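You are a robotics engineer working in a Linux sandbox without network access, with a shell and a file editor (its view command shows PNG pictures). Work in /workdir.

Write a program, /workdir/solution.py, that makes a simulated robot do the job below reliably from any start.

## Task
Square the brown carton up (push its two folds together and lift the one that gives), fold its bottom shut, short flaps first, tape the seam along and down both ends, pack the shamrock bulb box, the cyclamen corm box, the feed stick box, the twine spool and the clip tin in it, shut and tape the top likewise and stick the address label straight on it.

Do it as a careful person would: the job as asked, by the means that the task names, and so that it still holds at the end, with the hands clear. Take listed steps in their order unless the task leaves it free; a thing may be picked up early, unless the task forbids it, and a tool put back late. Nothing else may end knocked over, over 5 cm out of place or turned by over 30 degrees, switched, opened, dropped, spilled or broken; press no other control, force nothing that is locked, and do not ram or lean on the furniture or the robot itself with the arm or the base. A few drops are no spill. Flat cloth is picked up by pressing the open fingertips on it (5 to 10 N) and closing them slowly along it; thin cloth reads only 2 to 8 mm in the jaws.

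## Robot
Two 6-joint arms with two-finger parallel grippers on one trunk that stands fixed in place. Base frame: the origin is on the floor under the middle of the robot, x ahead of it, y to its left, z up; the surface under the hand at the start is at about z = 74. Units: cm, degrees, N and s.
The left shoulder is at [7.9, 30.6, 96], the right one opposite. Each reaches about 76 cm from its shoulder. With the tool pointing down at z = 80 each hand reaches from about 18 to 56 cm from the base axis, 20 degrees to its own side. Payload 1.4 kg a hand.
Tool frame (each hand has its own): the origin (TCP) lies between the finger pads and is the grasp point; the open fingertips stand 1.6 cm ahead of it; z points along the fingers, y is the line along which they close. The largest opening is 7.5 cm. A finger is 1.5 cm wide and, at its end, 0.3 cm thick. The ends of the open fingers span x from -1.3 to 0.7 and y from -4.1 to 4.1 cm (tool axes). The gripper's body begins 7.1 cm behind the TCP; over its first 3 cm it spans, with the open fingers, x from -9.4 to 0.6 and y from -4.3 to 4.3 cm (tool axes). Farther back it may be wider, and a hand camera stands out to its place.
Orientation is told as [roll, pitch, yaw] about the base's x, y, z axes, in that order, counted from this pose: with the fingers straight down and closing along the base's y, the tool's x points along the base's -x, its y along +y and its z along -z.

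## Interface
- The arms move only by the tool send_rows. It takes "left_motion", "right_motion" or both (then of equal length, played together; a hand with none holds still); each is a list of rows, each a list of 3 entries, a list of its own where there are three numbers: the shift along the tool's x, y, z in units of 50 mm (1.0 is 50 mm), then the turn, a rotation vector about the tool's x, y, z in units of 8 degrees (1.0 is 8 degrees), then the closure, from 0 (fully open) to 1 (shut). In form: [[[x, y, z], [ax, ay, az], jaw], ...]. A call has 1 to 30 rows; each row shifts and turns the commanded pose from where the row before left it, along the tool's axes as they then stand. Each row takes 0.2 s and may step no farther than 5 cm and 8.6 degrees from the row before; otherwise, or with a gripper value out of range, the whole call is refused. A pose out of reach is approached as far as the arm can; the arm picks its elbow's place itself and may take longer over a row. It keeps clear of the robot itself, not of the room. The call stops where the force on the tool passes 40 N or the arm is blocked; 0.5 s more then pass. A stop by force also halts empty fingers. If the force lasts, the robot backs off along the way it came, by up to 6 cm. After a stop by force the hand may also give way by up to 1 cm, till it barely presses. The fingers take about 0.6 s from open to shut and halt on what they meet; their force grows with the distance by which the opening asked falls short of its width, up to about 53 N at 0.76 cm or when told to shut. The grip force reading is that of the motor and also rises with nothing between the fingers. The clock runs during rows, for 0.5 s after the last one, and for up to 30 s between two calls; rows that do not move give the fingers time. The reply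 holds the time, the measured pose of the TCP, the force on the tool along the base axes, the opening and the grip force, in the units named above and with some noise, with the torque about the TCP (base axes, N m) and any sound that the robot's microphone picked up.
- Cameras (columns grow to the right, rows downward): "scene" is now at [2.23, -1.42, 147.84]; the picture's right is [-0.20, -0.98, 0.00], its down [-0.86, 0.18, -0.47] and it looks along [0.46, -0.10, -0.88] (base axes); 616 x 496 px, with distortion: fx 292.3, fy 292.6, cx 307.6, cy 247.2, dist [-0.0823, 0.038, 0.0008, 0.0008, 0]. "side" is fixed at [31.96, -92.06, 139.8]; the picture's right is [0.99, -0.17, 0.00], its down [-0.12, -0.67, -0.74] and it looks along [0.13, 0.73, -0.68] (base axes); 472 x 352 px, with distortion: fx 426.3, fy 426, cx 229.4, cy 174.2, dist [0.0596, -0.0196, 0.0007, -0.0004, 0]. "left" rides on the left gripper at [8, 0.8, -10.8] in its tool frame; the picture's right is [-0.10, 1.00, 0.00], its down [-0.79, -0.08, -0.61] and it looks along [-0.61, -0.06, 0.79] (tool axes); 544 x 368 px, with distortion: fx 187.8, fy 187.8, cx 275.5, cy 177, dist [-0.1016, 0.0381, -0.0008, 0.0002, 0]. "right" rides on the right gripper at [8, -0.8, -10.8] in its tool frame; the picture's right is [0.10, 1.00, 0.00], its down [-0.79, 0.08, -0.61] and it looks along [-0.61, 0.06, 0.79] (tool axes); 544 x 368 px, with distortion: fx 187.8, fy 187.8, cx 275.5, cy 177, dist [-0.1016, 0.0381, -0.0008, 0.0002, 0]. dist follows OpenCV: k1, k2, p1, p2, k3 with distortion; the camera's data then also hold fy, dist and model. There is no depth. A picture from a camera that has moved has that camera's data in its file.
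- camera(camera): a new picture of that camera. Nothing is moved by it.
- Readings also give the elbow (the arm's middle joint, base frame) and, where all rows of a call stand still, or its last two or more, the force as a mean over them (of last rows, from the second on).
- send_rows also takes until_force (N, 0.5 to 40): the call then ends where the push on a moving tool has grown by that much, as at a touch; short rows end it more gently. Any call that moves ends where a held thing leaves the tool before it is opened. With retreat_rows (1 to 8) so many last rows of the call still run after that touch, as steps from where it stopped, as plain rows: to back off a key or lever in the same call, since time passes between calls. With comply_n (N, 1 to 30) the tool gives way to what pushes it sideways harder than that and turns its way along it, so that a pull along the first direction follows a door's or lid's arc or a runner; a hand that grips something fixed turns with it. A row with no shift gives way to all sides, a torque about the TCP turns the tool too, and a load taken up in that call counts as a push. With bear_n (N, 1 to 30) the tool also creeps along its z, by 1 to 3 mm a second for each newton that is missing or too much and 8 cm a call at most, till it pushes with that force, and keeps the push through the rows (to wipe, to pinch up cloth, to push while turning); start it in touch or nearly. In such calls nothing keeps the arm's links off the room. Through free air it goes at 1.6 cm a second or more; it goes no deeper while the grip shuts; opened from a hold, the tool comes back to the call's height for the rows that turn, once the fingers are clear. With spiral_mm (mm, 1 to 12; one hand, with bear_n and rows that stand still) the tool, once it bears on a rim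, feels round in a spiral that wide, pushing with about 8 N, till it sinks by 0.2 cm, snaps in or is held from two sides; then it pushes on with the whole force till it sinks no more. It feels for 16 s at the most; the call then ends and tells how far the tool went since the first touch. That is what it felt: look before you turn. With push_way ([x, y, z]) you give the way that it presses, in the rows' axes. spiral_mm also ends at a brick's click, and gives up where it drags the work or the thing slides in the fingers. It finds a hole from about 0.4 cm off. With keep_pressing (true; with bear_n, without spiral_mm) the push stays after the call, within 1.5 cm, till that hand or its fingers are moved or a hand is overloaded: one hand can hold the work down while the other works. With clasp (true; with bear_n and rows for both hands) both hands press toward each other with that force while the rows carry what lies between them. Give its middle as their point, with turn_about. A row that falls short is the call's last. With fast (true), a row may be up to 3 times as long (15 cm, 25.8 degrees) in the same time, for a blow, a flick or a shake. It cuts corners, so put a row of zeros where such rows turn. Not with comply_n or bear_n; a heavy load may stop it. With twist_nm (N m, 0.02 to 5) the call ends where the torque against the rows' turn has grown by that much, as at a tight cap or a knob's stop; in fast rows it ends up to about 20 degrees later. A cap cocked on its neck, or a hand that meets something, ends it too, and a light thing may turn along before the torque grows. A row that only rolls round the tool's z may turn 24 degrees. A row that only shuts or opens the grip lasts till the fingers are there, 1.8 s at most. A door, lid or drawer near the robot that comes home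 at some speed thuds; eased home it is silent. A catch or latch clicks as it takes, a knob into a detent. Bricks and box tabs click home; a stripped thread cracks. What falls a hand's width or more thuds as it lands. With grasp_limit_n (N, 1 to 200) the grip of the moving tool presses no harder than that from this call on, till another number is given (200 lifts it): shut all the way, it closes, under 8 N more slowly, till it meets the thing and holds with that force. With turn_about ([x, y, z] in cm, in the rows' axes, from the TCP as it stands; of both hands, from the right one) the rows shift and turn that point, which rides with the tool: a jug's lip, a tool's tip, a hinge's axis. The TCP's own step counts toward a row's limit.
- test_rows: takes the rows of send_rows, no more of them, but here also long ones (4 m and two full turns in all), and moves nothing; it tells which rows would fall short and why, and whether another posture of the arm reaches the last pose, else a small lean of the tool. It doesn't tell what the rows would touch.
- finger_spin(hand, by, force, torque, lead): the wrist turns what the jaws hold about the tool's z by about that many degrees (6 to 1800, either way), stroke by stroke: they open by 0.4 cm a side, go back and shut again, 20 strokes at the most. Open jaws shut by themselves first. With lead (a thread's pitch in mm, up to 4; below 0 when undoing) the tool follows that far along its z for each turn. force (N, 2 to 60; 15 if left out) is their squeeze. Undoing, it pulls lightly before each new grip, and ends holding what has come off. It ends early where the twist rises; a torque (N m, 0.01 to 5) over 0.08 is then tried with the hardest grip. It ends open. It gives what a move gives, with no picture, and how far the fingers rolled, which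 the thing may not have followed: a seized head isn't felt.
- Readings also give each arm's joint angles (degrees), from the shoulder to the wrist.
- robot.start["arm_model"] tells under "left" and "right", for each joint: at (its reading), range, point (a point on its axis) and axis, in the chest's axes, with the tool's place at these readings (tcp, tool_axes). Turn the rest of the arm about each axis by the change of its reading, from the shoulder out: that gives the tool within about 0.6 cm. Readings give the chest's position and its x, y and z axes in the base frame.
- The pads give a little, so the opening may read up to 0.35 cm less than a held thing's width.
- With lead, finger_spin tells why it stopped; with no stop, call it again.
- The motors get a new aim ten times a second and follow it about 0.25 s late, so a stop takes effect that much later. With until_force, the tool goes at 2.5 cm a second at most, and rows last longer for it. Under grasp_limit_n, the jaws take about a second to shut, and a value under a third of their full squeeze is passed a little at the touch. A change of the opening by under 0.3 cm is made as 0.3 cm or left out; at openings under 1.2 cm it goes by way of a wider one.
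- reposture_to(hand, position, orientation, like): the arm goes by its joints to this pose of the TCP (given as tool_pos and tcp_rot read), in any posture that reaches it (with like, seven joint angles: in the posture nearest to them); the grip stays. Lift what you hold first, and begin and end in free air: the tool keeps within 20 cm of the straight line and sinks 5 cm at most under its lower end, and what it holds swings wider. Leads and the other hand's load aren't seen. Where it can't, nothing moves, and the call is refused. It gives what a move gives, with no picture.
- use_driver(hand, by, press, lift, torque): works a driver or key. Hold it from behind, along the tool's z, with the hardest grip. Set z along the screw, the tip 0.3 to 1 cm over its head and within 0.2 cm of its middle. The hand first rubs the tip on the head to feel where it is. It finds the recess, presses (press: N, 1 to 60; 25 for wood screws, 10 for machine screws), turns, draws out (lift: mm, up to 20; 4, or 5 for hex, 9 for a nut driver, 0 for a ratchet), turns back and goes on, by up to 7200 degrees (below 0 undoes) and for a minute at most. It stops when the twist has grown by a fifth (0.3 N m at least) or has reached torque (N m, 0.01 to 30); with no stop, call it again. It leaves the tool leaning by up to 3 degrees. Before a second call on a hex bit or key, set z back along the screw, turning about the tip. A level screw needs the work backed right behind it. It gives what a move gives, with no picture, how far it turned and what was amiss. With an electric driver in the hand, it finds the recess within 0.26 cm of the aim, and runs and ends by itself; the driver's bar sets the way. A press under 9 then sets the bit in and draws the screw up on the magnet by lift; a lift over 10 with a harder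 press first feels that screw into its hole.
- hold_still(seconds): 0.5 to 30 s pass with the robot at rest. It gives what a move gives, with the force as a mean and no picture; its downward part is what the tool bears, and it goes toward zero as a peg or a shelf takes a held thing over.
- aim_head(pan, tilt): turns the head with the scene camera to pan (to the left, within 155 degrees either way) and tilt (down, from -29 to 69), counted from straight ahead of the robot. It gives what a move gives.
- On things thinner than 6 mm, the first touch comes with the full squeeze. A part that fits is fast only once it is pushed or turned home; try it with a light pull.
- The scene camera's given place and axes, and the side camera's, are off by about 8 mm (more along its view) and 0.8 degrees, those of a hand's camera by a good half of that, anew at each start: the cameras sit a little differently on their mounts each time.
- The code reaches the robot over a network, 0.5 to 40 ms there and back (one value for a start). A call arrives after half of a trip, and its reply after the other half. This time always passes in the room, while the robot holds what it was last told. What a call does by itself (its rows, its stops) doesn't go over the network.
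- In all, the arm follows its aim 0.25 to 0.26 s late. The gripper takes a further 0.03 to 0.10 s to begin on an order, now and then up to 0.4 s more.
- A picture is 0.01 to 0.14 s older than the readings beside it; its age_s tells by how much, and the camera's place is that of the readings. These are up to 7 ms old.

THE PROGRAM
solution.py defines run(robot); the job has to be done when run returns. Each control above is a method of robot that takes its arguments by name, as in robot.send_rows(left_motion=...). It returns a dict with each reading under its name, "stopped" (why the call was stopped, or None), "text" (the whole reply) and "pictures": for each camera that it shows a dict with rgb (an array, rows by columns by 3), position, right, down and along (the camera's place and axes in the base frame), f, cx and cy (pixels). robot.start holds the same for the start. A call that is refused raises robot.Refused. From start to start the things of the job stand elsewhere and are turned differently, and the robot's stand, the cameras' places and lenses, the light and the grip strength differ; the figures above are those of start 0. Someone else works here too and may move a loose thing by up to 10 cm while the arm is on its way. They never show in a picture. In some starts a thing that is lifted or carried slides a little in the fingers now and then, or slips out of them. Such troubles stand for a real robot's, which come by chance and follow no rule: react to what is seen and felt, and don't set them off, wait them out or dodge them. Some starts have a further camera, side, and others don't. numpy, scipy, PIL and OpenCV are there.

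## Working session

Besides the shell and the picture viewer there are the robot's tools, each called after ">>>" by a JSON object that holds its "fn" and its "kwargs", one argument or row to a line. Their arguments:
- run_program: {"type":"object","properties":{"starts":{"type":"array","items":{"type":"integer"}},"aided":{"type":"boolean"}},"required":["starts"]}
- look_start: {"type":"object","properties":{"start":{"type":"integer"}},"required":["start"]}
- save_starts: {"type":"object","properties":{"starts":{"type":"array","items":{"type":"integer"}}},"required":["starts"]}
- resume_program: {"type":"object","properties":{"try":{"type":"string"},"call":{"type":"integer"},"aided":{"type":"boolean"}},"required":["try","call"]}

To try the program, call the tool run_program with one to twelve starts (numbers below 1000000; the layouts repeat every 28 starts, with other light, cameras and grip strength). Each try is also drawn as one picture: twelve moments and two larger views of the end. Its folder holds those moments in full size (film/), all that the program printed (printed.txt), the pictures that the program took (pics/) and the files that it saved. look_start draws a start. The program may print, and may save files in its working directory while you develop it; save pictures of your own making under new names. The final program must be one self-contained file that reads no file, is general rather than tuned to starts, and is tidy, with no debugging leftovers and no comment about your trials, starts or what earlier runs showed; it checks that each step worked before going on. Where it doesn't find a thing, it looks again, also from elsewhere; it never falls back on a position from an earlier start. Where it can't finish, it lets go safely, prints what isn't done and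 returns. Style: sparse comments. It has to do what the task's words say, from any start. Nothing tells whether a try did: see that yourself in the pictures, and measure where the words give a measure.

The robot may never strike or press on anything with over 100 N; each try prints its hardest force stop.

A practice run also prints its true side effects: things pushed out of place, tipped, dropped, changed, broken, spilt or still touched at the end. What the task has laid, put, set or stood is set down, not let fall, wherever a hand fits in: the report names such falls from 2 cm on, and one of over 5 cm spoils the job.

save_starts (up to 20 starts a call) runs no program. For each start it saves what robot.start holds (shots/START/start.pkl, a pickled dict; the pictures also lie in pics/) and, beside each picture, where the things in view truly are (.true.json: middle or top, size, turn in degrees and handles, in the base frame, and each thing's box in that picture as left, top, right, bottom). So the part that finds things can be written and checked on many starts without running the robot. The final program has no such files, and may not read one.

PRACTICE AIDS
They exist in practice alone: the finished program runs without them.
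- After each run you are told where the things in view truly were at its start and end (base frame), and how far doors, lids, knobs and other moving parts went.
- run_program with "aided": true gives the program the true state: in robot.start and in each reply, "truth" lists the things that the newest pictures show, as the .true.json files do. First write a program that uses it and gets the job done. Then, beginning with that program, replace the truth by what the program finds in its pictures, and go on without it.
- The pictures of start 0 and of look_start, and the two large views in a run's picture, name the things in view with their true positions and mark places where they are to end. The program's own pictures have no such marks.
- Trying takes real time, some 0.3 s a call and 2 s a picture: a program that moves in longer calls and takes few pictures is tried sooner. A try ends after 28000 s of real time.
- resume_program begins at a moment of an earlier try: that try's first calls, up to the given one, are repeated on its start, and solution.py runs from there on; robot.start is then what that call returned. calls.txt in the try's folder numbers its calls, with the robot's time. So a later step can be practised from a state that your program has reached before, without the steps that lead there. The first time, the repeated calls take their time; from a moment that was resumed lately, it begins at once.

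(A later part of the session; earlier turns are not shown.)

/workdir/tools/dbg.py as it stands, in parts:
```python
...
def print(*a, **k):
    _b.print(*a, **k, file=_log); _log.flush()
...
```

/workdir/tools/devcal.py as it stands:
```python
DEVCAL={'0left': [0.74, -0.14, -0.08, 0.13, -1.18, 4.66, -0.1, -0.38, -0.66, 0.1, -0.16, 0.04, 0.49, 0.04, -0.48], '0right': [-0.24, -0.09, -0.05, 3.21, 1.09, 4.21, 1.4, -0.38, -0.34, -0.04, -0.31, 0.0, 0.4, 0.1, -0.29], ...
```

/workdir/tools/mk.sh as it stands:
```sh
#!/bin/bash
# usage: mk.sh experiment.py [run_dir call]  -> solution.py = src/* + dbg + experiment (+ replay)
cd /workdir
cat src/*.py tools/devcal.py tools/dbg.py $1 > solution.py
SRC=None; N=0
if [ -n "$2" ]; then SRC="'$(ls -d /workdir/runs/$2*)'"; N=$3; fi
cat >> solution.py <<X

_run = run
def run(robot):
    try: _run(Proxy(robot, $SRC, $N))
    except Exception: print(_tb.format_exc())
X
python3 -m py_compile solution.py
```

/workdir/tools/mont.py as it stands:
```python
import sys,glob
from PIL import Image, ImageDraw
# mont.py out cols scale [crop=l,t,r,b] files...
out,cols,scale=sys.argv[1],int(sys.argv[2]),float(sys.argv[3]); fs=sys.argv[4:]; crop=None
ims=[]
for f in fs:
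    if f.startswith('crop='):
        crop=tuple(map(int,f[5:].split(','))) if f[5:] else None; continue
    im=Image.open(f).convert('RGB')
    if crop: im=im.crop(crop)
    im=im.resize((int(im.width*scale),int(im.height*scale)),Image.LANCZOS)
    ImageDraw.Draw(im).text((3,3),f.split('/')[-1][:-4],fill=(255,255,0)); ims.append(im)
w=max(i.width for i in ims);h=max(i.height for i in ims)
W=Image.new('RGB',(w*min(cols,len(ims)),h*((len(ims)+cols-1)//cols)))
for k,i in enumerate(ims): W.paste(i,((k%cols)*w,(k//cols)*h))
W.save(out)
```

>>> {"fn": "resume_program", "kwargs": {
  "try": "134_start236",
  "call": 234,
  "aided": true
}}

```text
start 236: the program ran to its end; ended at 628 s after 6 calls; force stops 0; side effects: parcel front bottom is still touched; picture: runs/135_start236/film.png
truly, at the start (base frame, cm): brown carton middle [48.8, -24.5, 74.2], turned -89.0 degrees; shamrock bulb box middle [43.8, -1.5, 76.0], turned -69.0 degrees; brown carton inside top [44.3, -24.6, 82.8], turned -89.0 degrees; cyclamen corm box middle [52.9, -3.2, 76.0], turned -85.0 degrees; feed stick box middle [44.7, 16.2, 75.2], turned -8.0 degrees; twine spool middle [55.8, 20.2, 75.9], turned 106.0 degrees; clip tin middle [43.0, 7.8, 75.5], turned -4.0 degrees; address label middle [62.0, 4.5, 81.5], turned -87.0 degrees; brown carton left bottom flap middle [39.7, -21.1, 74.9], turned to 0.0 degrees (shut 90.0, open 0.0); brown carton front bottom flap middle [39.4, -24.6, 74.2], turned to 0.0 degrees (shut 90.0, open 0.0); brown carton left wall middle [48.7, -21.0, 74.9], turned to 2.0 degrees (shut 90.0, open 0.0); brown carton left top flap middle [57.7, -20.9, 74.9], turned to 0.0 degrees (shut 90.0, open 0.0); brown carton back bottom flap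 middle [39.6, -41.6, 75.2], turned to 0.0 degrees (shut 90.0, open 0.0); brown carton front top flap middle [58.2, -24.4, 74.2], turned to 0.0 degrees (shut 90.0, open 0.0); brown carton back wall middle [49.0, -41.5, 75.2], turned to 178.0 degrees (shut 90.0, open 0.0); spider plantlet middle [54.9, 58.3, 79.8], turned 90.0 degrees
truly, at the end (base frame, cm): brown carton middle [37.7, -24.4, 87.6], turned -45.0 degrees; shamrock bulb box middle [40.0, 27.4, 76.0], turned 0.0 degrees; brown carton inside top [43.9, -18.4, 92.1], turned -45.0 degrees; cyclamen corm box middle [51.4, 8.9, 76.0], turned -140.0 degrees; feed stick box middle [44.7, 16.2, 75.2], turned -8.0 degrees; twine spool middle [55.8, 20.2, 75.9], turned 106.0 degrees; clip tin middle [43.0, 7.8, 75.5], turned -4.0 degrees; address label middle [62.0, 4.5, 81.5], turned -87.0 degrees; brown carton right wall middle [52.4, -26.9, 87.6], turned to 90.8 degrees (shut 90.0, open 0.0); brown carton right bottom flap middle [49.3, -23.9, 92.3], turned to 89.9 degrees (shut 90.0, open 0.0); brown carton right top flap middle [52.3, -27.0, 78.7], turned to 0.0 degrees (shut 90.0, open 0.0); brown carton front bottom flap middle [40.8, -21.4, 92.7], turned to 90.2 degrees (shut 90.0, open 0.0); brown carton back bottom flap middle [46.8, -15.1, 92.7], turned to 90.0 degrees (shut 90.0, open 0.0); brown carton back wall middle [49.9, -12.1, 87.6], turned to 89.2 degrees (shut 90.0, open 0.0); brown carton front top flap middle [37.7, -24.4, 78.3], turned to 0.7 degrees (shut 90.0, open 0.0); brown carton back top flap middle [50.0, -12.0, 78.3], turned to -1.3 degrees (shut 90.0, open 0.0)
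truly, parts that move: brown carton left bottom flap turns from 90 (shut) to 0 (open) degrees: 0 at the start, 0 to 131.1 on the way, 89.9 at the end; brown carton front bottom flap turns from 90 (shut) to 0 (open) degrees: 0 at the start, -0.7 to 90.3 on the way, 90.2 at the end; brown carton left wall turns from 90 (shut) to 0 (open) degrees: 2 at the start, 2 to 135 on the way, 90.8 at the end; brown carton left top flap turns from 90 (shut) to 0 (open) degrees: 0 at the start, 0 to 0 on the way, -0 at the end; brown carton back bottom flap turns from 90 (shut) to 0 (open) degrees: 0 at the start, 0 to 90.3 on the way, 90 at the end; brown carton front top flap turns from 90 (shut) to 0 (open) degrees: 0 at the start, 0 to 5.6 on the way, 0.7 at the end; brown carton back wall turns from 90 (shut) to 0 (open) degrees: 178 at the start, 45 to 178 on the way, 89.2 at the end; brown carton back top flap turns from 90 (shut) to 0 (open) degrees: 0 at the start, -4.3 to 0.7 on the way, -1.3 at the end
```

```bash
cd /workdir && tail -8 runs/135_start236/log.txt | cut -c1-250; ls runs/135_start236 runs/135_start236/pics; python3 tools/mont.py v/a.png 2 1.5 runs/135_start236/wall.png $(ls runs/135_start236/pics/*right.png | tail -1)
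```

```text
======== live from 234
#235 614s go<rest | l p[ 26.1  45.8 102.2] e[ 0.1 -0.2  0.2] a1 F[ 0. -0. -1.] o0.0
#236 620s go<rest | r p[ 23.9 -52.  102.9] e[-0.1  0.  -0.1] a0 F[ 2. -2.  2.] o5.58
#237 SEE <module> carton [ 43.1 -18.4  87.7] way -45.2 shear 90 fits 0.68/0.05
     carton [ 43.8 -18.3  87.6] moved[ 0.6  0.1 -0.1] turned[-0.  0.  0.] shear 90 flaps [[90, 90, 90, 90], [1, 0, 0, 0]] (5 parts, res 0.1)
#239 628s go<<module> | r p[ 55.  -34.4  89.4] e[-0.1 -0.1  0.4] a1 F[-6. -0.  0.] o7.49
runs/135_start236:
calls.txt
film
film.png
log.txt
pics
printed.txt
rec.pkl
solution.py
state0.pkl
state103.pkl
state140.pkl
state158.pkl
state46.pkl
wall.png

runs/135_start236/pics:
278_scene.json
278_scene.png
281_scene.json
281_scene.png
284_right.json
284_right.png
```

View /workdir/v/a.png

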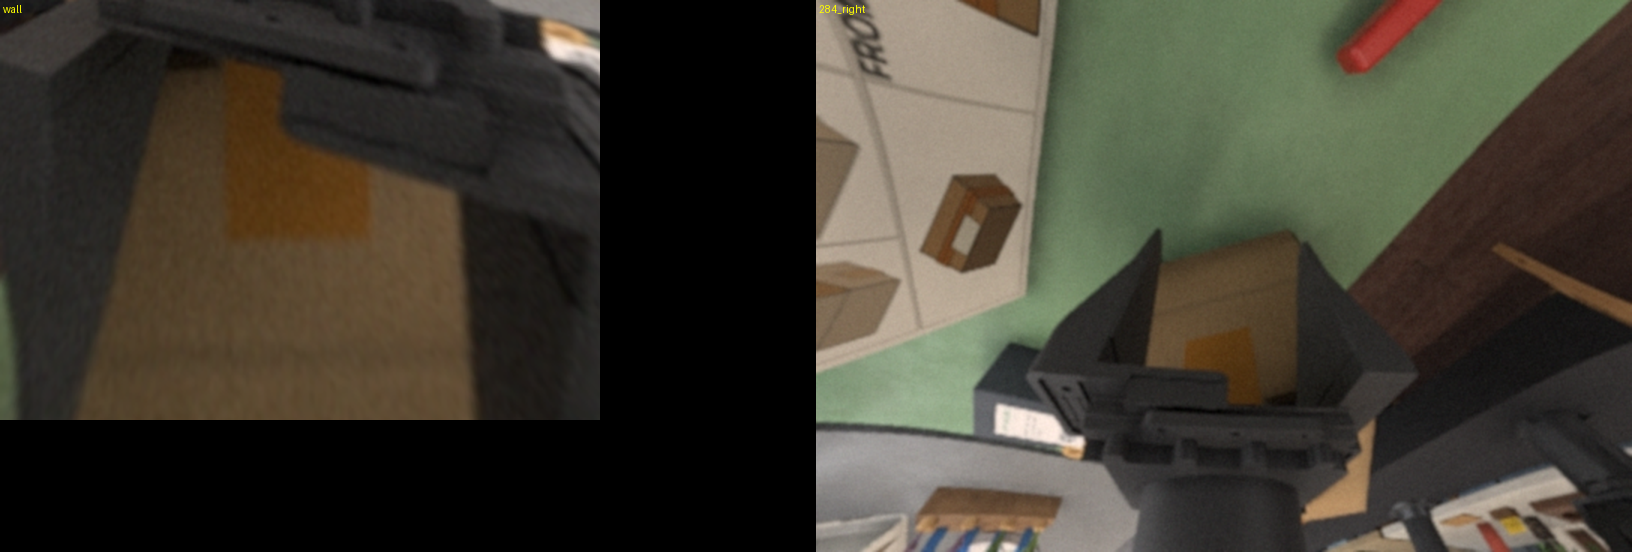

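```bash
cd /workdir && grep -h "SEE roller" runs/12[38]_*/log.txt runs/13[24]_*/log.txt | python3 -c "
import sys,re,numpy as np
R=[]
for l in sys.stdin:
    v=[np.array(x.split(),float) for x in re.findall(r'\[([^\]]*)\]',l)]
    if len(v)==4: R.append(np.r_[v[1]-v[0],v[3]-v[2]])
    else: print(l.strip())
R=np.array(R); np.set_printoptions(precision=1,suppress=True,linewidth=200)
print(len(R)); print(R.mean(0),R.std(0)); print(R.min(0),R.max(0)); print(np.sort(R[:,1])); print(np.sort(R[:,2])); print(np.sort(R[:,1]-R[:,4]))
"; grep -n "def find_roller" -A22 src/f_see.py
```

```text
82
[-0.1  0.2 -1.  -0.1  0.4 -1. ] [0.2 0.6 0.3 0.6 0.6 0.2]
[-0.7 -0.6 -1.7 -1.5 -0.8 -1.6] [ 0.9  2.8 -0.4  1.1  3.1 -0.5]
[-0.6 -0.6 -0.4 -0.4 -0.4 -0.3 -0.3 -0.3 -0.3 -0.3 -0.2 -0.2 -0.2 -0.2 -0.2 -0.2 -0.2 -0.2 -0.2 -0.1 -0.1 -0.1 -0.1 -0.1 -0.1 -0.1 -0.1  0.   0.   0.   0.   0.   0.   0.   0.   0.   0.   0.   0.
  0.   0.1  0.1  0.1  0.1  0.1  0.1  0.1  0.1  0.1  0.1  0.1  0.1  0.2  0.2  0.2  0.2  0.2  0.2  0.2  0.2  0.2  0.3  0.3  0.3  0.3  0.4  0.4  0.5  0.5  0.5  0.5  0.5  0.6  0.6  0.7  0.7  0.7  1.2
  1.3  1.8  2.6  2.8]
[-1.7 -1.6 -1.6 -1.6 -1.5 -1.5 -1.4 -1.4 -1.4 -1.4 -1.4 -1.4 -1.4 -1.3 -1.3 -1.3 -1.3 -1.3 -1.3 -1.3 -1.2 -1.2 -1.2 -1.2 -1.2 -1.2 -1.2 -1.1 -1.1 -1.1 -1.1 -1.1 -1.1 -1.1 -1.1 -1.1 -1.1 -1.  -1.
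 -1.  -1.  -1.  -1.  -1.  -1.  -1.  -1.  -1.  -0.9 -0.9 -0.9 -0.9 -0.8 -0.8 -0.8 -0.8 -0.8 -0.8 -0.8 -0.8 -0.8 -0.8 -0.7 -0.7 -0.7 -0.7 -0.7 -0.7 -0.7 -0.7 -0.7 -0.7 -0.6 -0.6 -0.6 -0.6 -0.6 -0.6
 -0.5 -0.5 -0.5 -0.4]
[-1.2 -1.1 -1.  -0.9 -0.9 -0.9 -0.8 -0.8 -0.8 -0.7 -0.7 -0.7 -0.7 -0.7 -0.7 -0.7 -0.7 -0.6 -0.6 -0.6 -0.6 -0.6 -0.5 -0.5 -0.5 -0.5 -0.5 -0.5 -0.5 -0.4 -0.4 -0.4 -0.3 -0.3 -0.3 -0.3 -0.3 -0.3 -0.2
 -0.2 -0.2 -0.2 -0.2 -0.2 -0.2 -0.2 -0.2 -0.2 -0.1 -0.1 -0.1 -0.1 -0.1 -0.1  0.   0.   0.   0.1  0.1  0.1  0.2  0.2  0.2  0.2  0.2  0.2  0.3  0.3  0.3  0.3  0.3  0.3  0.3  0.3  0.4  0.5  0.5  0.6
  0.7  1.   1.2  1.2]
302:def find_roller(cam, middle, axes):
303-    """The roller of the gun that is held about so, or None."""
304-    def gun(v):
305-        return middle + axes @ v[:3], axes @ from_rotvec(vec(0, *v[3:]))
306-
307-    colours, ground = ("warm", "card", "tape"), ("table", "white", "grey")
308-    score = cv2.GaussianBlur(np.float32(cam.mask(*colours)) - cam.mask(*ground), (0, 0), 1)
309-    points = np.vstack(gun_solids(middle, axes)[1:])
310-    aside = max(np.arange(-3, 3.1, 0.5),
311-                key=lambda t: sample(score, cam.project(points + axes[:, 2] * t)[None]).sum() - abs(t))
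312-    values, seen = refine([cam], lambda v: gun_solids(*gun(v))[1:], (1, 0, aside, 0, 0), colours, (0.8, 0.6, 2, 4, 3),
313-                          (8, 5, 3, 2), 0.3, ground)
314-    place, turned = gun(values)
315-    return place + turned @ ROLLER if seen > 0.3 else None
316-
317-
318-def feeder_boxes(place, under=0.0):
319-    """The place is that of the label, which points away from the robot."""
320-    top, axes = vec(*place[:2], TABLE + 7.5), turn(Z, place[2])
321-    return {"feeder": Box(top + axes @ vec(2.85, 0, -3.75), axes, (10.7, 11.8, 7.5)),
322-            "feeder label": Box(top - Z * under / 2, axes, LABEL + Z * under)}
323-
324-
```

```bash
cd /workdir && python3 - <<'E'
import ast,tokenize,io
s=open('old/final_133.py').read()
t=ast.parse(s); n=0;f=0;L=0
for node in ast.walk(t):
    if isinstance(node,(ast.FunctionDef,ast.ClassDef)):
        f+=1
        d=ast.get_docstring(node)
        if d: n+=1; L+=d.count('\n')+1; print(node.name+':',' '.join(d.split()))
print(n,'of',f,L)
for tok in tokenize.generate_tokens(io.StringIO(s).readline):
    if tok.type==tokenize.COMMENT: print(tok.start[0],tok.string)
E
tools/mk.sh exp/job.py
```

```text
aim: Tool axes with the fingers along z and the camera's side toward x.
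solve_arm: Joint angles, their least margin to a limit (degrees) and the elbow and wrist places.
chain: Points on the joint axes, the axes, and the tool's pose.
reachable: The pose itself or, beyond the joints' range, the nearest one that keeps the tool's point in place.
Arm: One arm's errors (joint zeros, base shift, camera mount) and the load that bends it.
Rig: Turns way points in true coordinates into rows.
hand_points: Points on the fingers, and on the rest of the hand, in the tool's frame.
arm_balls: Middles and radii of balls that cover the arm from the shoulder to the wrist, followed by the tool's points.
Room: What the arms have to keep clear of, and free paths among it.
Carton: Axes: along the seam, across it, and from bottom to top. Walls 0 and 2 are the long ones; end 0 is the bottom.
lying_carton: foot: the middle of the wall that lies on the table.
hulls: For each convex solid, its outline on the plane and the numbers of the corners that make it.
outline: Points on the solids' common outline, as weights of their corners, with their pixels and outward normals.
borders: Finds the step from one colour to the other within some pixels of the outline.
refine: Fits the shape's values to its borders with the ground. Gives them and the share of the outline that is seen.
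plan_view: The image as a map of the level plane: rows along x, columns along y.
search: The place (x, y, yaw) near the guess where the shape best covers high scores and is rimmed by low ones.
flat_carton: The four panels of the folded tube, flaps and all; the place is that of the wall on the table.
own_hand: The part of a hand camera's picture that the hand may fill.
calibrate: Fits the errors of the head and the arms to the outlines of the table and the flat carton in all pictures.
find_table: The x of the table's front edge and the y of its left one.
covered: The pixels that the solids fill.
locate: The place of a thing of these colours on the table and the number of its best shape, or None twice.
find_item: One that has tumbled may lie on its side.
gun_solids: The handle, the roll, the tape from there to the roller, and the side plate.
lying_gun: Flat on its side plate or, after a fall, on its upper or lower edge.
find_gun: From close above, only a part of the gun shows, so it has to lie about as expected.
find_roller: The roller of the gun that is held about so, or None.
feeder_boxes: The place is that of the label, which points away from the robot.
label_strip: The label as it hangs from the fingertips, in four flat pieces.
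find_label: The point 1.8 cm from the label's near end, and its direction; None where it is not seen.
mislit: The share of the carton that looks wrong, since only what faces up is bright and tape lies along the seam.
track: The carton near the guess, the share of its outline that is seen, and the share that the picture denies.
Eyes: What is known of the things, and the looks that keep it true.
swept_zones: The ground that a hand passes over at the height of the items.
Tube: The carton's states on the way through some steps, a centimetre left of where it lies.
swung: The lying gun's place after a turn about the point where it is gripped.
gun_at: The gun upright on its roller, rolling along a level way; a negative tilt leans the handle ahead.
held_label: In the tool's frame, the normal, width and length of a label that leaves the jaws toward a bearing.
tape_way: The gun has to pass the left arm, so the seam points nearly at that shoulder.
fold_way: The right fingers still stand square enough to the end wall to hold the limp tube.
roll_way: Both hands can stand square to the end walls.
left_hand_zones: Room at the left end wall, while that does not put the carton out of the left arm's reach.
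printed: Fine white print on green, which blurs to the table's colour.
sheen: Green in glare: of the table's colour, but bluer than the table round it.
cast: Where the points appear on a level plane.
command: The pose to ask for so that the tool comes to p, R, pushing with (force, point in the tool).
reach: How many degrees the nearest joint stays from its limit.
settle: Near its limits the robot may change its aim unasked; a Kalman filter follows that from rests in free air.
follow: paths: for each hand a list of (position, axes, jaw, push); None keeps the value before.
play: Gives False where the arms were stopped, or fell well short of a pose.
checker: A function that gives, for true joint angles, the arm's points and their gaps. The robot keeps its arms apart by their commands, so they need room there too, and more when they press.
ease: Turns the hand about its working point, as little as reach and clearance ask. Gives p, R and a cost.
stroke: Poses along a working point's path, from the best of several nominal orientations (one, or one a step).
path: Joint angles along a way that keeps the wanted gap, or as much of it as the two ends allow.
wall: Middle, direction, outward normal and length.
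flap: Hinge middle, hinge direction, direction toward the free edge and outward normal.
frame: Level directions along the seam to the right and away from the robot, and the shut upper face's middle.
sides: The near and the far long wall.
limp: The tube can shear until the short flaps are folded.
grip: The fingers lean toward the yaw, and bank sideways.
take_up: Notes what the hand holds, its outline in the tool's frame, and how to be rid of it.
survey: Finds all things, and the arms' errors from many views of the table and the flat carton.
seek: Looks from the head, then with the arms out of the view, then through a hand's camera.
look_again: From where the hand hovers; a thing that was just found from elsewhere is not sought a second time.
hidden: The pixels that show something other than the open table: known large things and the arms.
see_carton: Measures the carton where it is expected or, failing that, farther round.
see_tube: A tube that looks less open than that is taken as flat.
bracing: The left fingertip's path at the left fold, and how hard the hand is put to it.
cracking: The right fingertip's corner in the right fold.
raising: The right fingers' flank on the right fold, leaning over it more and more, and farther with each go.
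opening_place: The flat carton as it lies or, if the hands lack room there, slid to the nearest place where they have it.
gun_gap: From the gun at that place to the carton, or to the hand that comes down beside the right fold.
dragging: A cost, the poses of an upright fingertip on the flat carton at both ends of its way, and its shift.
slide: Drags the flat carton under the fingertips of both hands.
square: Pushes the folds together, lifts the right one and folds the tube past square, so that it stays open.
crack: The right fingertip has to meet the fold between its two layers, so its height is felt from the table.
clasp_plan: The shut right fingertips on one end wall, and on the other the open left ones, which turn the carton and keep it square. Fingers hold on a wall only while they are nearly level. Gives the carton's states, the hands' poses, the left opening and a cost.
carry: Takes the carton between both hands, rolls it about its seam and sets it down with the seam a given way.
bring: Shifts the carton, lifted only while it stands on open flaps. Packed, it would drift in one long turn.
pinch_poses: The left hand on the left edge of a long flap, rolling with it.
take_flap: A flap that is missed is taken to be bent farther.
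fold_near: The right hand's fingers bar the short flaps until the near long one lies over them.
holding: The open left hand's way over the near flap, until it has a fingertip on each.
pinning: The right fingertips' way down on the far flap, where that arm leaves room for the left hand.
hold_shut: The left hand bends the far flap down and the right one pins it. Then the open left hand takes the near flap along and holds both.
hold_down: Pins flaps that some tape already keeps shut.
bear_down: Only steep fingers get a hold on the card. They push toward the carton's middle, or it would tip.
take_gun: Fingers that meet the handle askew turn it. Gives False where the gun has gone elsewhere.
tip_gun: Tips the gun from its edge back onto its side plate.
grip_merit: Positive where the right hand is clear at the gun and not too stretched to lift it.
move_gun: To the first of these places that is reached well; by way of the parking place if no one grip serves.
parking_place: A place beside the work where the right hand can take the gun both ways.
gun_path: steps: the roller's place along the seam and above it, the gun's tilt, and the push along the seam and up.
roller: Its place along the seam and above it.
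line_up: Holds the gun where the head sees its roller, and sets its way over the seam.
hold_aside: Pins the carton by its far flap, clear of the gun's way.
roll: Gives what was heard: a rip for each inch of tape, and a snap where it parts. brace: the left hand's push along the seam and across it.
tape_up: Up the right wall and over its edge.
tape_along: Gives whether the tape ran unbroken.
tape_down: Down the left wall, where tipping the gun cuts the tape. Gives whether it took there.
fit: A function that tells how well the hand fits at the item: positive where it reaches and is clear.
pick: Gives False where the item has gone elsewhere or stays behind.
best_packing: Merit, slot, and the right hand's yaw and lean at the item.
stow: Lowers the held item along the carton's middle, then aslant to its place.
best_take: Merit, hand, yaw, lean and bank.
free_place: Outside the zones and, if it can be, where the right hand packs the item from.
drag: Shifts an item that cannot be gripped, with a fingertip behind it or on it. False if there is no way.
shift_one: Moves the easiest of these items; where none can be had, one that lies next to them.
clear: Gives True if anything had to be moved.
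make_way: Where other items fill all places that this one could be packed from, clears the best of these places.
take_label: Pinches the label's free end, short of the feeder's lip, and draws it off.
lay_label: Lines the label up by eye, sets its far end on the carton and rolls it down.
press_label: The right fingertips dab the label down and wipe back over it, while the left ones steady the carton.
stand: Rolls the carton a quarter turn at a time, well away from the table's edge.
return_gun: The arm may not reach the very place with the gun's weight in hand.
let_go: Stops all pressing, sets down what is held and takes the hands away.
find_carton: In whatever way it may have come to lie.
118 of 275 123
78 # Arm: base yaw, three parallel pitch joints, a side bend and a roll.
148 # ---- Cameras and motion ----
154 # Ranges of log(green / red), log(green / blue) and log brightness, counted from the table's colour.
182 # Warm or cold light trades red for blue, but leaves the table greener than their mean.
403 # ---- Clearance and paths ----
609 # ---- The things ----
740 # ---- Seeing ----
916 # No picture counts for more than the arm's play allows.
1152 # ---- Keeping track ----
1328 # ---- Squaring and turning the carton ----
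1351 # The tube's angle, its shift to the right, the push along the right wall and across it, and the right hand's lean.
1634 # ---- Folding ----
1788 # ---- Taping ----
2022 # ---- Packing ----
2024 # Along the seam, across it, the end that the fingers lean to, their leans and bank, and the colours of what goes there.
2104 # A finger may brush the near wall, but the wrist has to pass the far flap.
2279 # ---- Labelling ----
2394 # ---- The job ----
```

>>> {"fn": "run_program", "kwargs": {
  "starts": [242,243,244,245,246,247,248,249,250,251,252,253],
  "aided": true
}}

```text
start 242: the program ran to its end; ended at 1453 s after 545 calls; force stops 0; side effects: none; picture: runs/136_start242/film.png
truly, at the start (base frame, cm): shamrock bulb box middle [43.4, 1.2, 76.0], turned 180.0 degrees; brown carton inside top [49.9, -18.8, 82.8], turned -76.0 degrees; cyclamen corm box middle [47.9, 12.9, 76.0], turned -21.0 degrees; feed stick box middle [53.2, 30.1, 75.2], turned 91.0 degrees; twine spool middle [42.2, 30.3, 75.9], turned -59.0 degrees; clip tin middle [66.7, 26.4, 75.5], turned -101.0 degrees; address label middle [62.4, 5.9, 81.5], turned -81.0 degrees; brown carton left bottom flap middle [44.6, -16.5, 74.9], turned to 0.0 degrees (shut 90.0, open 0.0); brown carton front bottom flap middle [45.1, -20.0, 74.2], turned to 0.0 degrees (shut 90.0, open 0.0); brown carton left wall middle [53.3, -14.3, 74.9], turned to 2.0 degrees (shut 90.0, open 0.0); spider plantlet middle [54.8, 68.3, 79.8], turned 90.0 degrees; brown carton back bottom flap middle [49.2, -36.5, 75.2], turned to 0.0 degrees (shut 90.0, open 0.0); brown carton left top flap middle [62.1, -12.1, 74.9], turned to 0.0 degrees (shut 90.0, open 0.0)
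truly, at the end (base frame, cm): shamrock bulb box middle [51.3, -19.4, 76.7], turned 143.0 degrees; brown carton inside top [44.4, -18.8, 74.8], turned -41.0 degrees; cyclamen corm box middle [47.3, -24.8, 76.7], turned -37.0 degrees; feed stick box middle [42.5, -10.8, 75.9], turned -39.0 degrees; twine spool middle [42.6, -19.1, 76.2], turned 81.0 degrees; clip tin middle [37.8, -15.2, 76.2], turned -82.0 degrees; address label middle [41.6, -21.5, 84.5], turned -129.0 degrees; brown carton back wall middle [38.7, -25.3, 79.2], turned to 90.1 degrees (shut 90.0, open 0.0); brown carton back top flap middle [41.5, -22.1, 84.3], turned to 90.2 degrees (shut 90.0, open 0.0); brown carton right top flap middle [50.3, -23.9, 83.9], turned to 90.0 degrees (shut 90.0, open 0.0); spider plantlet middle [54.8, 68.3, 79.8], turned 90.0 degrees; brown carton back bottom flap middle [41.5, -22.1, 74.2], turned to 90.0 degrees (shut 90.0, open 0.0); brown carton left top flap middle [38.4, -13.6, 83.9], turned to 90.0 degrees (shut 90.0, open 0.0); red tape gun middle [59.4, -56.3, 76.9], turned 26.0 degrees
truly, parts that move: brown carton left bottom flap turns from 90 (shut) to 0 (open) degrees: 0 at the start, 0 to 130.5 on the way, 89.7 at the end; brown carton front bottom flap turns from 90 (shut) to 0 (open) degrees: 0 at the start, -0.4 to 90.3 on the way, 90 at the end; brown carton left wall turns from 90 (shut) to 0 (open) degrees: 2 at the start, 2 to 135 on the way, 89.9 at the end; brown carton back bottom flap turns from 90 (shut) to 0 (open) degrees: 0 at the start, 0 to 90.3 on the way, 90 at the end; brown carton left top flap turns from 90 (shut) to 0 (open) degrees: 0 at the start, 0 to 127.2 on the way, 90 at the end; brown carton back wall turns from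 90 (shut) to 0 (open) degrees: 178 at the start, 45 to 178 on the way, 90.1 at the end; brown carton back top flap turns from 90 (shut) to 0 (open) degrees: 0 at the start, -1.1 to 90.3 on the way, 90.2 at the end; brown carton front top flap turns from 90 (shut) to 0 (open) degrees: 0 at the start, -0.7 to 90.3 on the way, 90.2 at the end

start 243: the program ran to its end; ended at 1308 s after 509 calls; force stops 0; side effects: none; picture: runs/136_start243/film.png
truly, at the start (base frame, cm): brown carton middle [49.6, -15.0, 74.2], turned -109.0 degrees; shamrock bulb box middle [43.8, 25.5, 76.0], turned 74.0 degrees; brown carton inside top [45.4, -13.5, 82.8], turned -109.0 degrees; cyclamen corm box middle [49.1, 16.0, 76.0], turned 179.0 degrees; feed stick box middle [52.7, 29.8, 75.2], turned 97.0 degrees; twine spool middle [44.0, 6.3, 75.9], turned 12.0 degrees; clip tin middle [62.7, 19.9, 75.5], turned -96.0 degrees; address label middle [64.0, 7.5, 81.5], turned -94.0 degrees; brown carton front bottom flap middle [40.8, -12.0, 74.2], turned to 0.0 degrees (shut 90.0, open 0.0); brown carton left bottom flap middle [42.2, -8.8, 74.9], turned to 0.0 degrees (shut 90.0, open 0.0); brown carton back bottom flap middle [35.3, -28.1, 75.2], turned to 0.0 degrees (shut 90.0, open 0.0); brown carton left wall middle [50.8, -11.6, 74.9], turned to 2.0 degrees (shut 90.0, open 0.0); brown carton right bottom flap middle [34.6, -31.5, 74.5], turned to -0.0 degrees (shut 90.0, open 0.0); brown carton back wall middle [44.2, -31.1, 75.2], turned to 178.0 degrees (shut 90.0, open 0.0); brown carton left top flap middle [59.3, -14.5, 74.9], turned to 0.0 degrees (shut 90.0, open 0.0); brown carton front top flap middle [58.5, -18.0, 74.2], turned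 to 0.0 degrees (shut 90.0, open 0.0)
truly, at the end (base frame, cm): brown carton middle [50.7, -11.9, 79.2], turned -48.0 degrees; shamrock bulb box middle [51.2, -19.4, 76.7], turned 133.0 degrees; brown carton inside top [44.3, -17.6, 74.8], turned -48.0 degrees; cyclamen corm box middle [47.0, -24.2, 76.7], turned -44.0 degrees; feed stick box middle [43.4, -10.6, 75.9], turned -47.0 degrees; twine spool middle [42.6, -18.5, 76.2], turned -116.0 degrees; clip tin middle [38.4, -14.4, 76.2], turned -47.0 degrees; address label middle [40.4, -19.6, 84.5], turned -138.0 degrees; red tape gun middle [47.7, -54.2, 76.9], turned 9.0 degrees; brown carton back wall middle [37.8, -23.5, 79.2], turned to 90.2 degrees (shut 90.0, open 0.0); brown carton back top flap middle [41.0, -20.6, 84.3], turned to 90.2 degrees (shut 90.0, open 0.0); brown carton right top flap middle [49.5, -23.5, 83.9], turned to 89.9 degrees (shut 90.0, open 0.0); brown carton back bottom flap middle [41.0, -20.6, 74.2], turned to 90.0 degrees (shut 90.0, open 0.0)
truly, parts that move: brown carton front bottom flap turns from 90 (shut) to 0 (open) degrees: 0 at the start, -0.5 to 90.3 on the way, 90 at the end; brown carton left bottom flap turns from 90 (shut) to 0 (open) degrees: 0 at the start, 0 to 126.4 on the way, 89.7 at the end; brown carton back bottom flap turns from 90 (shut) to 0 (open) degrees: 0 at the start, 0 to 90.3 on the way, 90 at the end; brown carton left wall turns from 90 (shut) to 0 (open) degrees: 2 at the start, 2 to 135 on the way, 89.8 at the end; brown carton right bottom flap turns from 90 (shut) to 0 (open) degrees: -0 at the start, -0 to 131.2 on the way, 89.7 at the end; brown carton back wall turns from 90 (shut) to 0 (open) degrees: 178 at the start, 45 to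 178 on the way, 90.2 at the end; brown carton left top flap turns from 90 (shut) to 0 (open) degrees: 0 at the start, 0 to 124.7 on the way, 89.9 at the end; brown carton front top flap turns from 90 (shut) to 0 (open) degrees: 0 at the start, 0 to 90.3 on the way, 90.2 at the end

start 244: the program ran to its end; ended at 1393 s after 523 calls; force stops 0; side effects: none; picture: runs/136_start244/film.png
truly, at the start (base frame, cm): brown carton middle [43.8, -32.2, 74.2], turned -67.0 degrees; shamrock bulb box middle [29.1, -13.1, 76.0], turned 96.0 degrees; brown carton inside top [39.7, -33.9, 82.8], turned -67.0 degrees; cyclamen corm box middle [38.2, -8.5, 76.0], turned 27.0 degrees; feed stick box middle [48.0, 12.9, 75.2], turned 5.0 degrees; twine spool middle [40.4, 5.6, 75.9], turned -137.0 degrees; clip tin middle [69.2, 1.3, 75.5], turned 110.0 degrees; address label middle [54.7, -6.9, 81.5], turned -94.0 degrees; brown carton left bottom flap middle [34.1, -32.5, 74.9], turned to 0.0 degrees (shut 90.0, open 0.0); brown carton front bottom flap middle [35.1, -35.9, 74.2], turned to 0.0 degrees (shut 90.0, open 0.0); spider plantlet middle [44.8, 53.3, 79.8], turned 90.0 degrees; brown carton left wall middle [42.4, -29.0, 74.9], turned to 2.0 degrees (shut 90.0, open 0.0); spider plantlet middle [51.8, 53.3, 79.8], turned 90.0 degrees; brown carton left top flap middle [50.7, -25.4, 74.9], turned to 0.0 degrees (shut 90.0, open 0.0); brown carton back bottom flap middle [41.8, -51.5, 75.2], turned to 0.0 degrees (shut 90.0, open 0.0); brown carton front top flap middle [52.4, -28.5, 74.2], turned to 0.0 degrees (shut 90.0, open 0.0)
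truly, at the end (base frame, cm): brown carton middle [48.3, -24.9, 79.2], turned -60.0 degrees; shamrock bulb box middle [47.0, -32.6, 76.7], turned -59.0 degrees; brown carton inside top [40.8, -29.2, 74.8], turned -60.0 degrees; cyclamen corm box middle [41.5, -35.6, 76.7], turned 120.0 degrees; feed stick box middle [41.0, -21.6, 75.9], turned 120.0 degrees; twine spool middle [35.1, -23.6, 76.6], turned -18.0 degrees; clip tin middle [38.6, -29.2, 75.8], turned 107.0 degrees; address label middle [36.9, -30.5, 84.5], turned -149.0 degrees; spider plantlet middle [44.8, 53.3, 79.8], turned 90.0 degrees; brown carton back top flap middle [37.0, -31.3, 84.3], turned to 90.1 degrees (shut 90.0, open 0.0); brown carton back wall middle [33.2, -33.4, 79.2], turned to 90.0 degrees (shut 90.0, open 0.0); brown carton right top flap middle [44.7, -36.0, 83.9], turned to 89.9 degrees (shut 90.0, open 0.0); spider plantlet middle [51.8, 53.3, 79.8], turned 90.0 degrees; blue vial middle [46.5, 64.0, 78.1], turned 90.0 degrees; brown carton front top flap middle [44.6, -27.0, 84.3], turned to 90.1 degrees (shut 90.0, open 0.0); brown carton left top flap middle [36.9, -22.3, 83.9], turned to 89.9 degrees (shut 90.0, open 0.0)
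truly, parts that move: brown carton left bottom flap turns from 90 (shut) to 0 (open) degrees: 0 at the start, 0 to 125.8 on the way, 89.7 at the end; brown carton front bottom flap turns from 90 (shut) to 0 (open) degrees: 0 at the start, -0.8 to 90.3 on the way, 90 at the end; brown carton left wall turns from 90 (shut) to 0 (open) degrees: 2 at the start, 2 to 135 on the way, 90 at the end; brown carton left top flap turns from 90 (shut) to 0 (open) degrees: 0 at the start, 0 to 127.5 on the way, 89.9 at the end; brown carton back bottom flap turns from 90 (shut) to 0 (open) degrees: 0 at the start, 0 to 90.3 on the way, 90 at the end; brown carton front top flap turns from 90 (shut) to 0 (open) degrees: 0 at the start, -0.1 to 90.3 on the way, 90.1 at the end; brown carton back wall turns from 90 (shut) to 0 (open) degrees: 178 at the start, 45 to 178 on the way, 90 at the end; brown carton back top flap turns from 90 (shut) to 0 (open) degrees: 0 at the start, -2.4 to 90.3 on the way, 90.1 at the end

start 245: the program ran to its end; ended at 1426 s after 535 calls; force stops 0; side effects: none; picture: runs/136_start245/film.png
truly, at the start (base frame, cm): shamrock bulb box middle [49.9, 7.9, 76.0], turned -165.0 degrees; brown carton inside top [50.2, -15.3, 82.8], turned -111.0 degrees; cyclamen corm box middle [50.5, 27.1, 76.0], turned 91.0 degrees; feed stick box middle [36.7, 5.6, 75.2], turned -57.0 degrees; twine spool middle [45.7, 17.3, 75.9], turned 85.0 degrees; clip tin middle [64.6, 23.7, 75.5], turned -169.0 degrees; address label middle [61.2, 5.9, 81.5], turned -97.0 degrees; brown carton front bottom flap middle [45.5, -13.5, 74.2], turned to 0.0 degrees (shut 90.0, open 0.0); brown carton left bottom flap middle [47.2, -10.4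, 74.9], turned to 0.0 degrees (shut 90.0, open 0.0); brown carton back bottom flap middle [39.5, -29.4, 75.2], turned to 0.0 degrees (shut 90.0, open 0.0); spider plantlet middle [49.9, 63.3, 79.8], turned 90.0 degrees; brown carton right bottom flap middle [38.7, -32.8, 74.5], turned to -0.0 degrees (shut 90.0, open 0.0); brown carton left wall middle [55.6, -13.6, 74.9], turned to 2.0 degrees (shut 90.0, open 0.0); brown carton back wall middle [48.3, -32.7, 75.2], turned to 178.0 degrees (shut 90.0, open 0.0); brown carton right wall middle [47.1, -36.0, 74.5], turned to 2.0 degrees (shut 90.0, open 0.0); spider plantlet middle [56.9, 63.3, 79.8], turned 90.0 degrees
truly, at the end (base frame, cm): shamrock bulb box middle [50.3, -20.0, 76.7], turned -43.0 degrees; brown carton inside top [43.3, -18.5, 74.8], turned -43.0 degrees; cyclamen corm box middle [46.3, -24.9, 76.7], turned 139.0 degrees; feed stick box middle [41.2, -11.3, 75.9], turned 138.0 degrees; twine spool middle [36.4, -15.6, 76.6], turned -179.0 degrees; clip tin middle [41.5, -19.6, 75.8], turned -153.0 degrees; address label middle [40.1, -20.9, 84.5], turned -132.0 degrees; spider plantlet middle [49.9, 63.3, 79.8], turned 90.0 degrees; brown carton back wall middle [37.4, -24.9, 79.2], turned to 90.3 degrees (shut 90.0, open 0.0); brown carton back top flap middle [40.4, -21.8, 84.3], turned to 90.2 degrees (shut 90.0, open 0.0); spider plantlet middle [56.9, 63.3, 79.8], turned 90.0 degrees; brown carton right top flap middle [49.1, -23.9, 83.9], turned to 90.0 degrees (shut 90.0, open 0.0); blue vial middle [51.5, 74.0, 78.1], turned 90.0 degrees; brown carton right wall middle [52.2, -26.9, 79.2], turned to 89.7 degrees (shut 90.0, open 0.0); brown carton back bottom flap middle [40.4, -21.8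, 74.2], turned to 90.0 degrees (shut 90.0, open 0.0)
truly, parts that move: brown carton front bottom flap turns from 90 (shut) to 0 (open) degrees: 0 at the start, -0.7 to 90.3 on the way, 90 at the end; brown carton left bottom flap turns from 90 (shut) to 0 (open) degrees: 0 at the start, 0 to 128.5 on the way, 89.7 at the end; brown carton back bottom flap turns from 90 (shut) to 0 (open) degrees: 0 at the start, 0 to 90.3 on the way, 90 at the end; brown carton right bottom flap turns from 90 (shut) to 0 (open) degrees: -0 at the start, -0 to 128 on the way, 89.7 at the end; brown carton left wall turns from 90 (shut) to 0 (open) degrees: 2 at the start, 2 to 135 on the way, 89.7 at the end; brown carton back wall turns from 90 (shut) to 0 (open) degrees: 178 at the start, 45 to 178 on the way, 90.3 at the end; brown carton right wall turns from 90 (shut) to 0 (open) degrees: 2 at the start, 2 to 135 on the way, 89.7 at the end; brown carton left top flap turns from 90 (shut) to 0 (open) degrees: 0 at the start, 0 to 127.4 on the way, 90 at the end

start 246: the program ran to its end; ended at 1420 s after 558 calls; force stops 0; side effects: none; picture: runs/136_start246/film.png
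truly, at the start (base frame, cm): shamrock bulb box middle [32.6, 2.1, 76.0], turned -173.0 degrees; brown carton inside top [40.0, -21.5, 82.8], turned -90.0 degrees; cyclamen corm box middle [43.8, -2.7, 76.0], turned 130.0 degrees; feed stick box middle [31.0, 14.8, 75.2], turned 34.0 degrees; twine spool middle [43.9, 17.0, 75.9], turned 64.0 degrees; clip tin middle [60.2, 10.9, 75.5], turned 3.0 degrees; address label middle [54.0, -1.0, 81.5], turned -90.0 degrees; brown carton left bottom flap middle [35.5, -18.0, 74.9], turned to 0.0 degrees (shut 90.0, open 0.0); brown carton front bottom flap middle [35.1, -21.5, 74.2], turned to 0.0 degrees (shut 90.0, open 0.0); brown carton left wall middle [44.5, -18.0, 74.9], turned to 2.0 degrees (shut 90.0, open 0.0); brown carton back bottom flap middle [35.1, -38.5, 75.2], turned to 0.0 degrees (shut 90.0, open 0.0); spider plantlet middle [44.9, 58.3, 79.8], turned 90.0 degrees; brown carton left top flap middle [53.5, -18.0, 74.9], turned to 0.0 degrees (shut 90.0, open 0.0); brown carton back wall middle [44.5, -38.5, 75.2], turned to 178.0 degrees (shut 90.0, open 0.0); brown carton front top flap middle [53.9, -21.5, 74.2], turned to 0.0 degrees (shut 90.0, open 0.0); brown carton right bottom flap middle [35.5, -42.0, 74.5], turned to -0.0 degrees (shut 90.0, open 0.0)
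truly, at the end (base frame, cm): shamrock bulb box middle [49.9, -28.3, 76.7], turned 130.0 degrees; brown carton inside top [43.3, -25.5, 74.8], turned -50.0 degrees; cyclamen corm box middle [45.1, -32.3, 76.7], turned 132.0 degrees; feed stick box middle [42.0, -18.0, 75.9], turned 130.0 degrees; twine spool middle [36.7, -21.2, 76.6], turned 174.0 degrees; clip tin middle [41.2, -26.4, 75.8], turned 53.0 degrees; address label middle [39.7, -27.1, 84.5], turned -139.0 degrees; spider plantlet middle [44.9, 58.3, 79.8], turned 90.0 degrees; brown carton back wall middle [36.5, -31.0, 79.2], turned to 89.9 degrees (shut 90.0, open 0.0); brown carton back top flap middle [39.9, -28.3, 84.3], turned to 90.2 degrees (shut 90.0, open 0.0); spider plantlet middle [51.9, 58.3, 79.8], turned 90.0 degrees; red tape gun middle [45.2, -64.8, 76.9], turned 9.0 degrees; brown carton right top flap middle [48.3, -31.5, 83.9], turned to 90.0 degrees (shut 90.0, open 0.0); blue vial middle [46.5, 69.0, 78.1], turned 90.0 degrees; brown carton right wall middle [51.0, -34.9, 79.2], turned to 90.1 degrees (shut 90.0, open 0.0); brown carton left top flap middle [38.2, -19.4, 83.9], turned to 90.0 degrees (shut 90.0, open 0.0)
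truly, parts that move: brown carton left bottom flap turns from 90 (shut) to 0 (open) degrees: 0 at the start, 0 to 131.2 on the way, 89.7 at the end; brown carton front bottom flap turns from 90 (shut) to 0 (open) degrees: 0 at the start, -0.7 to 90.3 on the way, 90 at the end; brown carton left wall turns from 90 (shut) to 0 (open) degrees: 2 at the start, 2 to 113.1 on the way, 90.1 at the end; brown carton back bottom flap turns from 90 (shut) to 0 (open) degrees: 0 at the start, -0.3 to 90.3 on the way, 90 at the end; brown carton left top flap turns from 90 (shut) to 0 (open) degrees: 0 at the start, 0 to 126.2 on the way, 90 at the end; brown carton back wall turns from 90 (shut) to 0 (open) degrees: 178 at the start, 45 to 178 on the way, 89.9 at the end; brown carton front top flap turns from 90 (shut) to 0 (open) degrees: 0 at the start, 0 to 90.3 on the way, 90.2 at the end; brown carton right bottom flap turns from 90 (shut) to 0 (open) degrees: -0 at the start, -0 to 129.5 on the way, 89.7 at the end

start 247: the program ran to its end; ended at 1396 s after 528 calls; force stops 0; side effects: none; picture: runs/136_start247/film.png
truly, at the start (base frame, cm): brown carton middle [39.5, -8.0, 74.2], turned -71.0 degrees; shamrock bulb box middle [34.4, 37.1, 76.0], turned 129.0 degrees; brown carton inside top [35.3, -9.5, 82.8], turned -71.0 degrees; cyclamen corm box middle [31.7, 14.5, 76.0], turned 91.0 degrees; feed stick box middle [39.5, 18.7, 75.2], turned 87.0 degrees; twine spool middle [44.5, 32.8, 75.9], turned -45.0 degrees; clip tin middle [56.2, 25.7, 75.5], turned -61.0 degrees; address label middle [56.1, 13.2, 81.5], turned -105.0 degrees; brown carton left bottom flap middle [29.8, -7.6, 74.9], turned to 0.0 degrees (shut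 90.0, open 0.0); brown carton front bottom flap middle [30.6, -11.1, 74.2], turned to 0.0 degrees (shut 90.0, open 0.0); brown carton left wall middle [38.3, -4.7, 74.9], turned to 2.0 degrees (shut 90.0, open 0.0); spider plantlet middle [44.8, 73.3, 79.8], turned 90.0 degrees; brown carton left top flap middle [46.8, -1.8, 74.9], turned to 0.0 degrees (shut 90.0, open 0.0); brown carton front top flap middle [48.4, -5.0, 74.2], turned to 0.0 degrees (shut 90.0, open 0.0); brown carton back bottom flap middle [36.1, -27.1, 75.2], turned to 0.0 degrees (shut 90.0, open 0.0); brown carton back wall middle [45.0, -24.1, 75.2], turned to 178.0 degrees (shut 90.0, open 0.0)
truly, at the end (base frame, cm): brown carton middle [49.7, -11.8, 79.2], turned -43.0 degrees; shamrock bulb box middle [50.7, -19.2, 76.7], turned -41.0 degrees; brown carton inside top [43.8, -18.2, 74.8], turned -43.0 degrees; cyclamen corm box middle [46.4, -24.0, 76.7], turned -40.0 degrees; feed stick box middle [42.3, -11.0, 75.9], turned 138.0 degrees; twine spool middle [42.1, -18.9, 76.2], turned 39.0 degrees; clip tin middle [37.4, -15.2, 76.2], turned -22.0 degrees; address label middle [40.2, -20.3, 84.5], turned -133.0 degrees; red tape gun middle [49.6, -52.6, 76.9], turned 28.0 degrees; brown carton back wall middle [37.9, -24.5, 79.2], turned to 90.0 degrees (shut 90.0, open 0.0); brown carton back top flap middle [40.8, -21.3, 84.3], turned to 90.2 degrees (shut 90.0, open 0.0); spider plantlet middle [44.8, 73.3, 79.8], turned 90.0 degrees; brown carton right top flap middle [49.6, -23.5, 83.9], turned to 89.9 degrees (shut 90.0, open 0.0); brown carton right wall middle [52.7, -26.4, 79.2], turned to 90.0 degrees (shut 90.0, open 0.0); brown carton back bottom flap middle [40.8, -21.3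, 74.2], turned to 90.0 degrees (shut 90.0, open 0.0)
truly, parts that move: brown carton left bottom flap turns from 90 (shut) to 0 (open) degrees: 0 at the start, 0 to 127.9 on the way, 89.7 at the end; brown carton front bottom flap turns from 90 (shut) to 0 (open) degrees: 0 at the start, -0.9 to 90.3 on the way, 90 at the end; brown carton left wall turns from 90 (shut) to 0 (open) degrees: 2 at the start, 2 to 108.5 on the way, 90 at the end; brown carton left top flap turns from 90 (shut) to 0 (open) degrees: 0 at the start, 0 to 124.8 on the way, 89.9 at the end; brown carton front top flap turns from 90 (shut) to 0 (open) degrees: 0 at the start, 0 to 90.3 on the way, 90.2 at the end; brown carton back bottom flap turns from 90 (shut) to 0 (open) degrees: 0 at the start, 0 to 90.3 on the way, 90 at the end; brown carton back wall turns from 90 (shut) to 0 (open) degrees: 178 at the start, 45 to 178 on the way, 90 at the end; brown carton right bottom flap turns from 90 (shut) to 0 (open) degrees: -0 at the start, -0 to 125.9 on the way, 89.7 at the end

start 248: the program ran to its end; ended at 1441 s after 554 calls; force stops 0; side effects: none; picture: runs/136_start248/film.png
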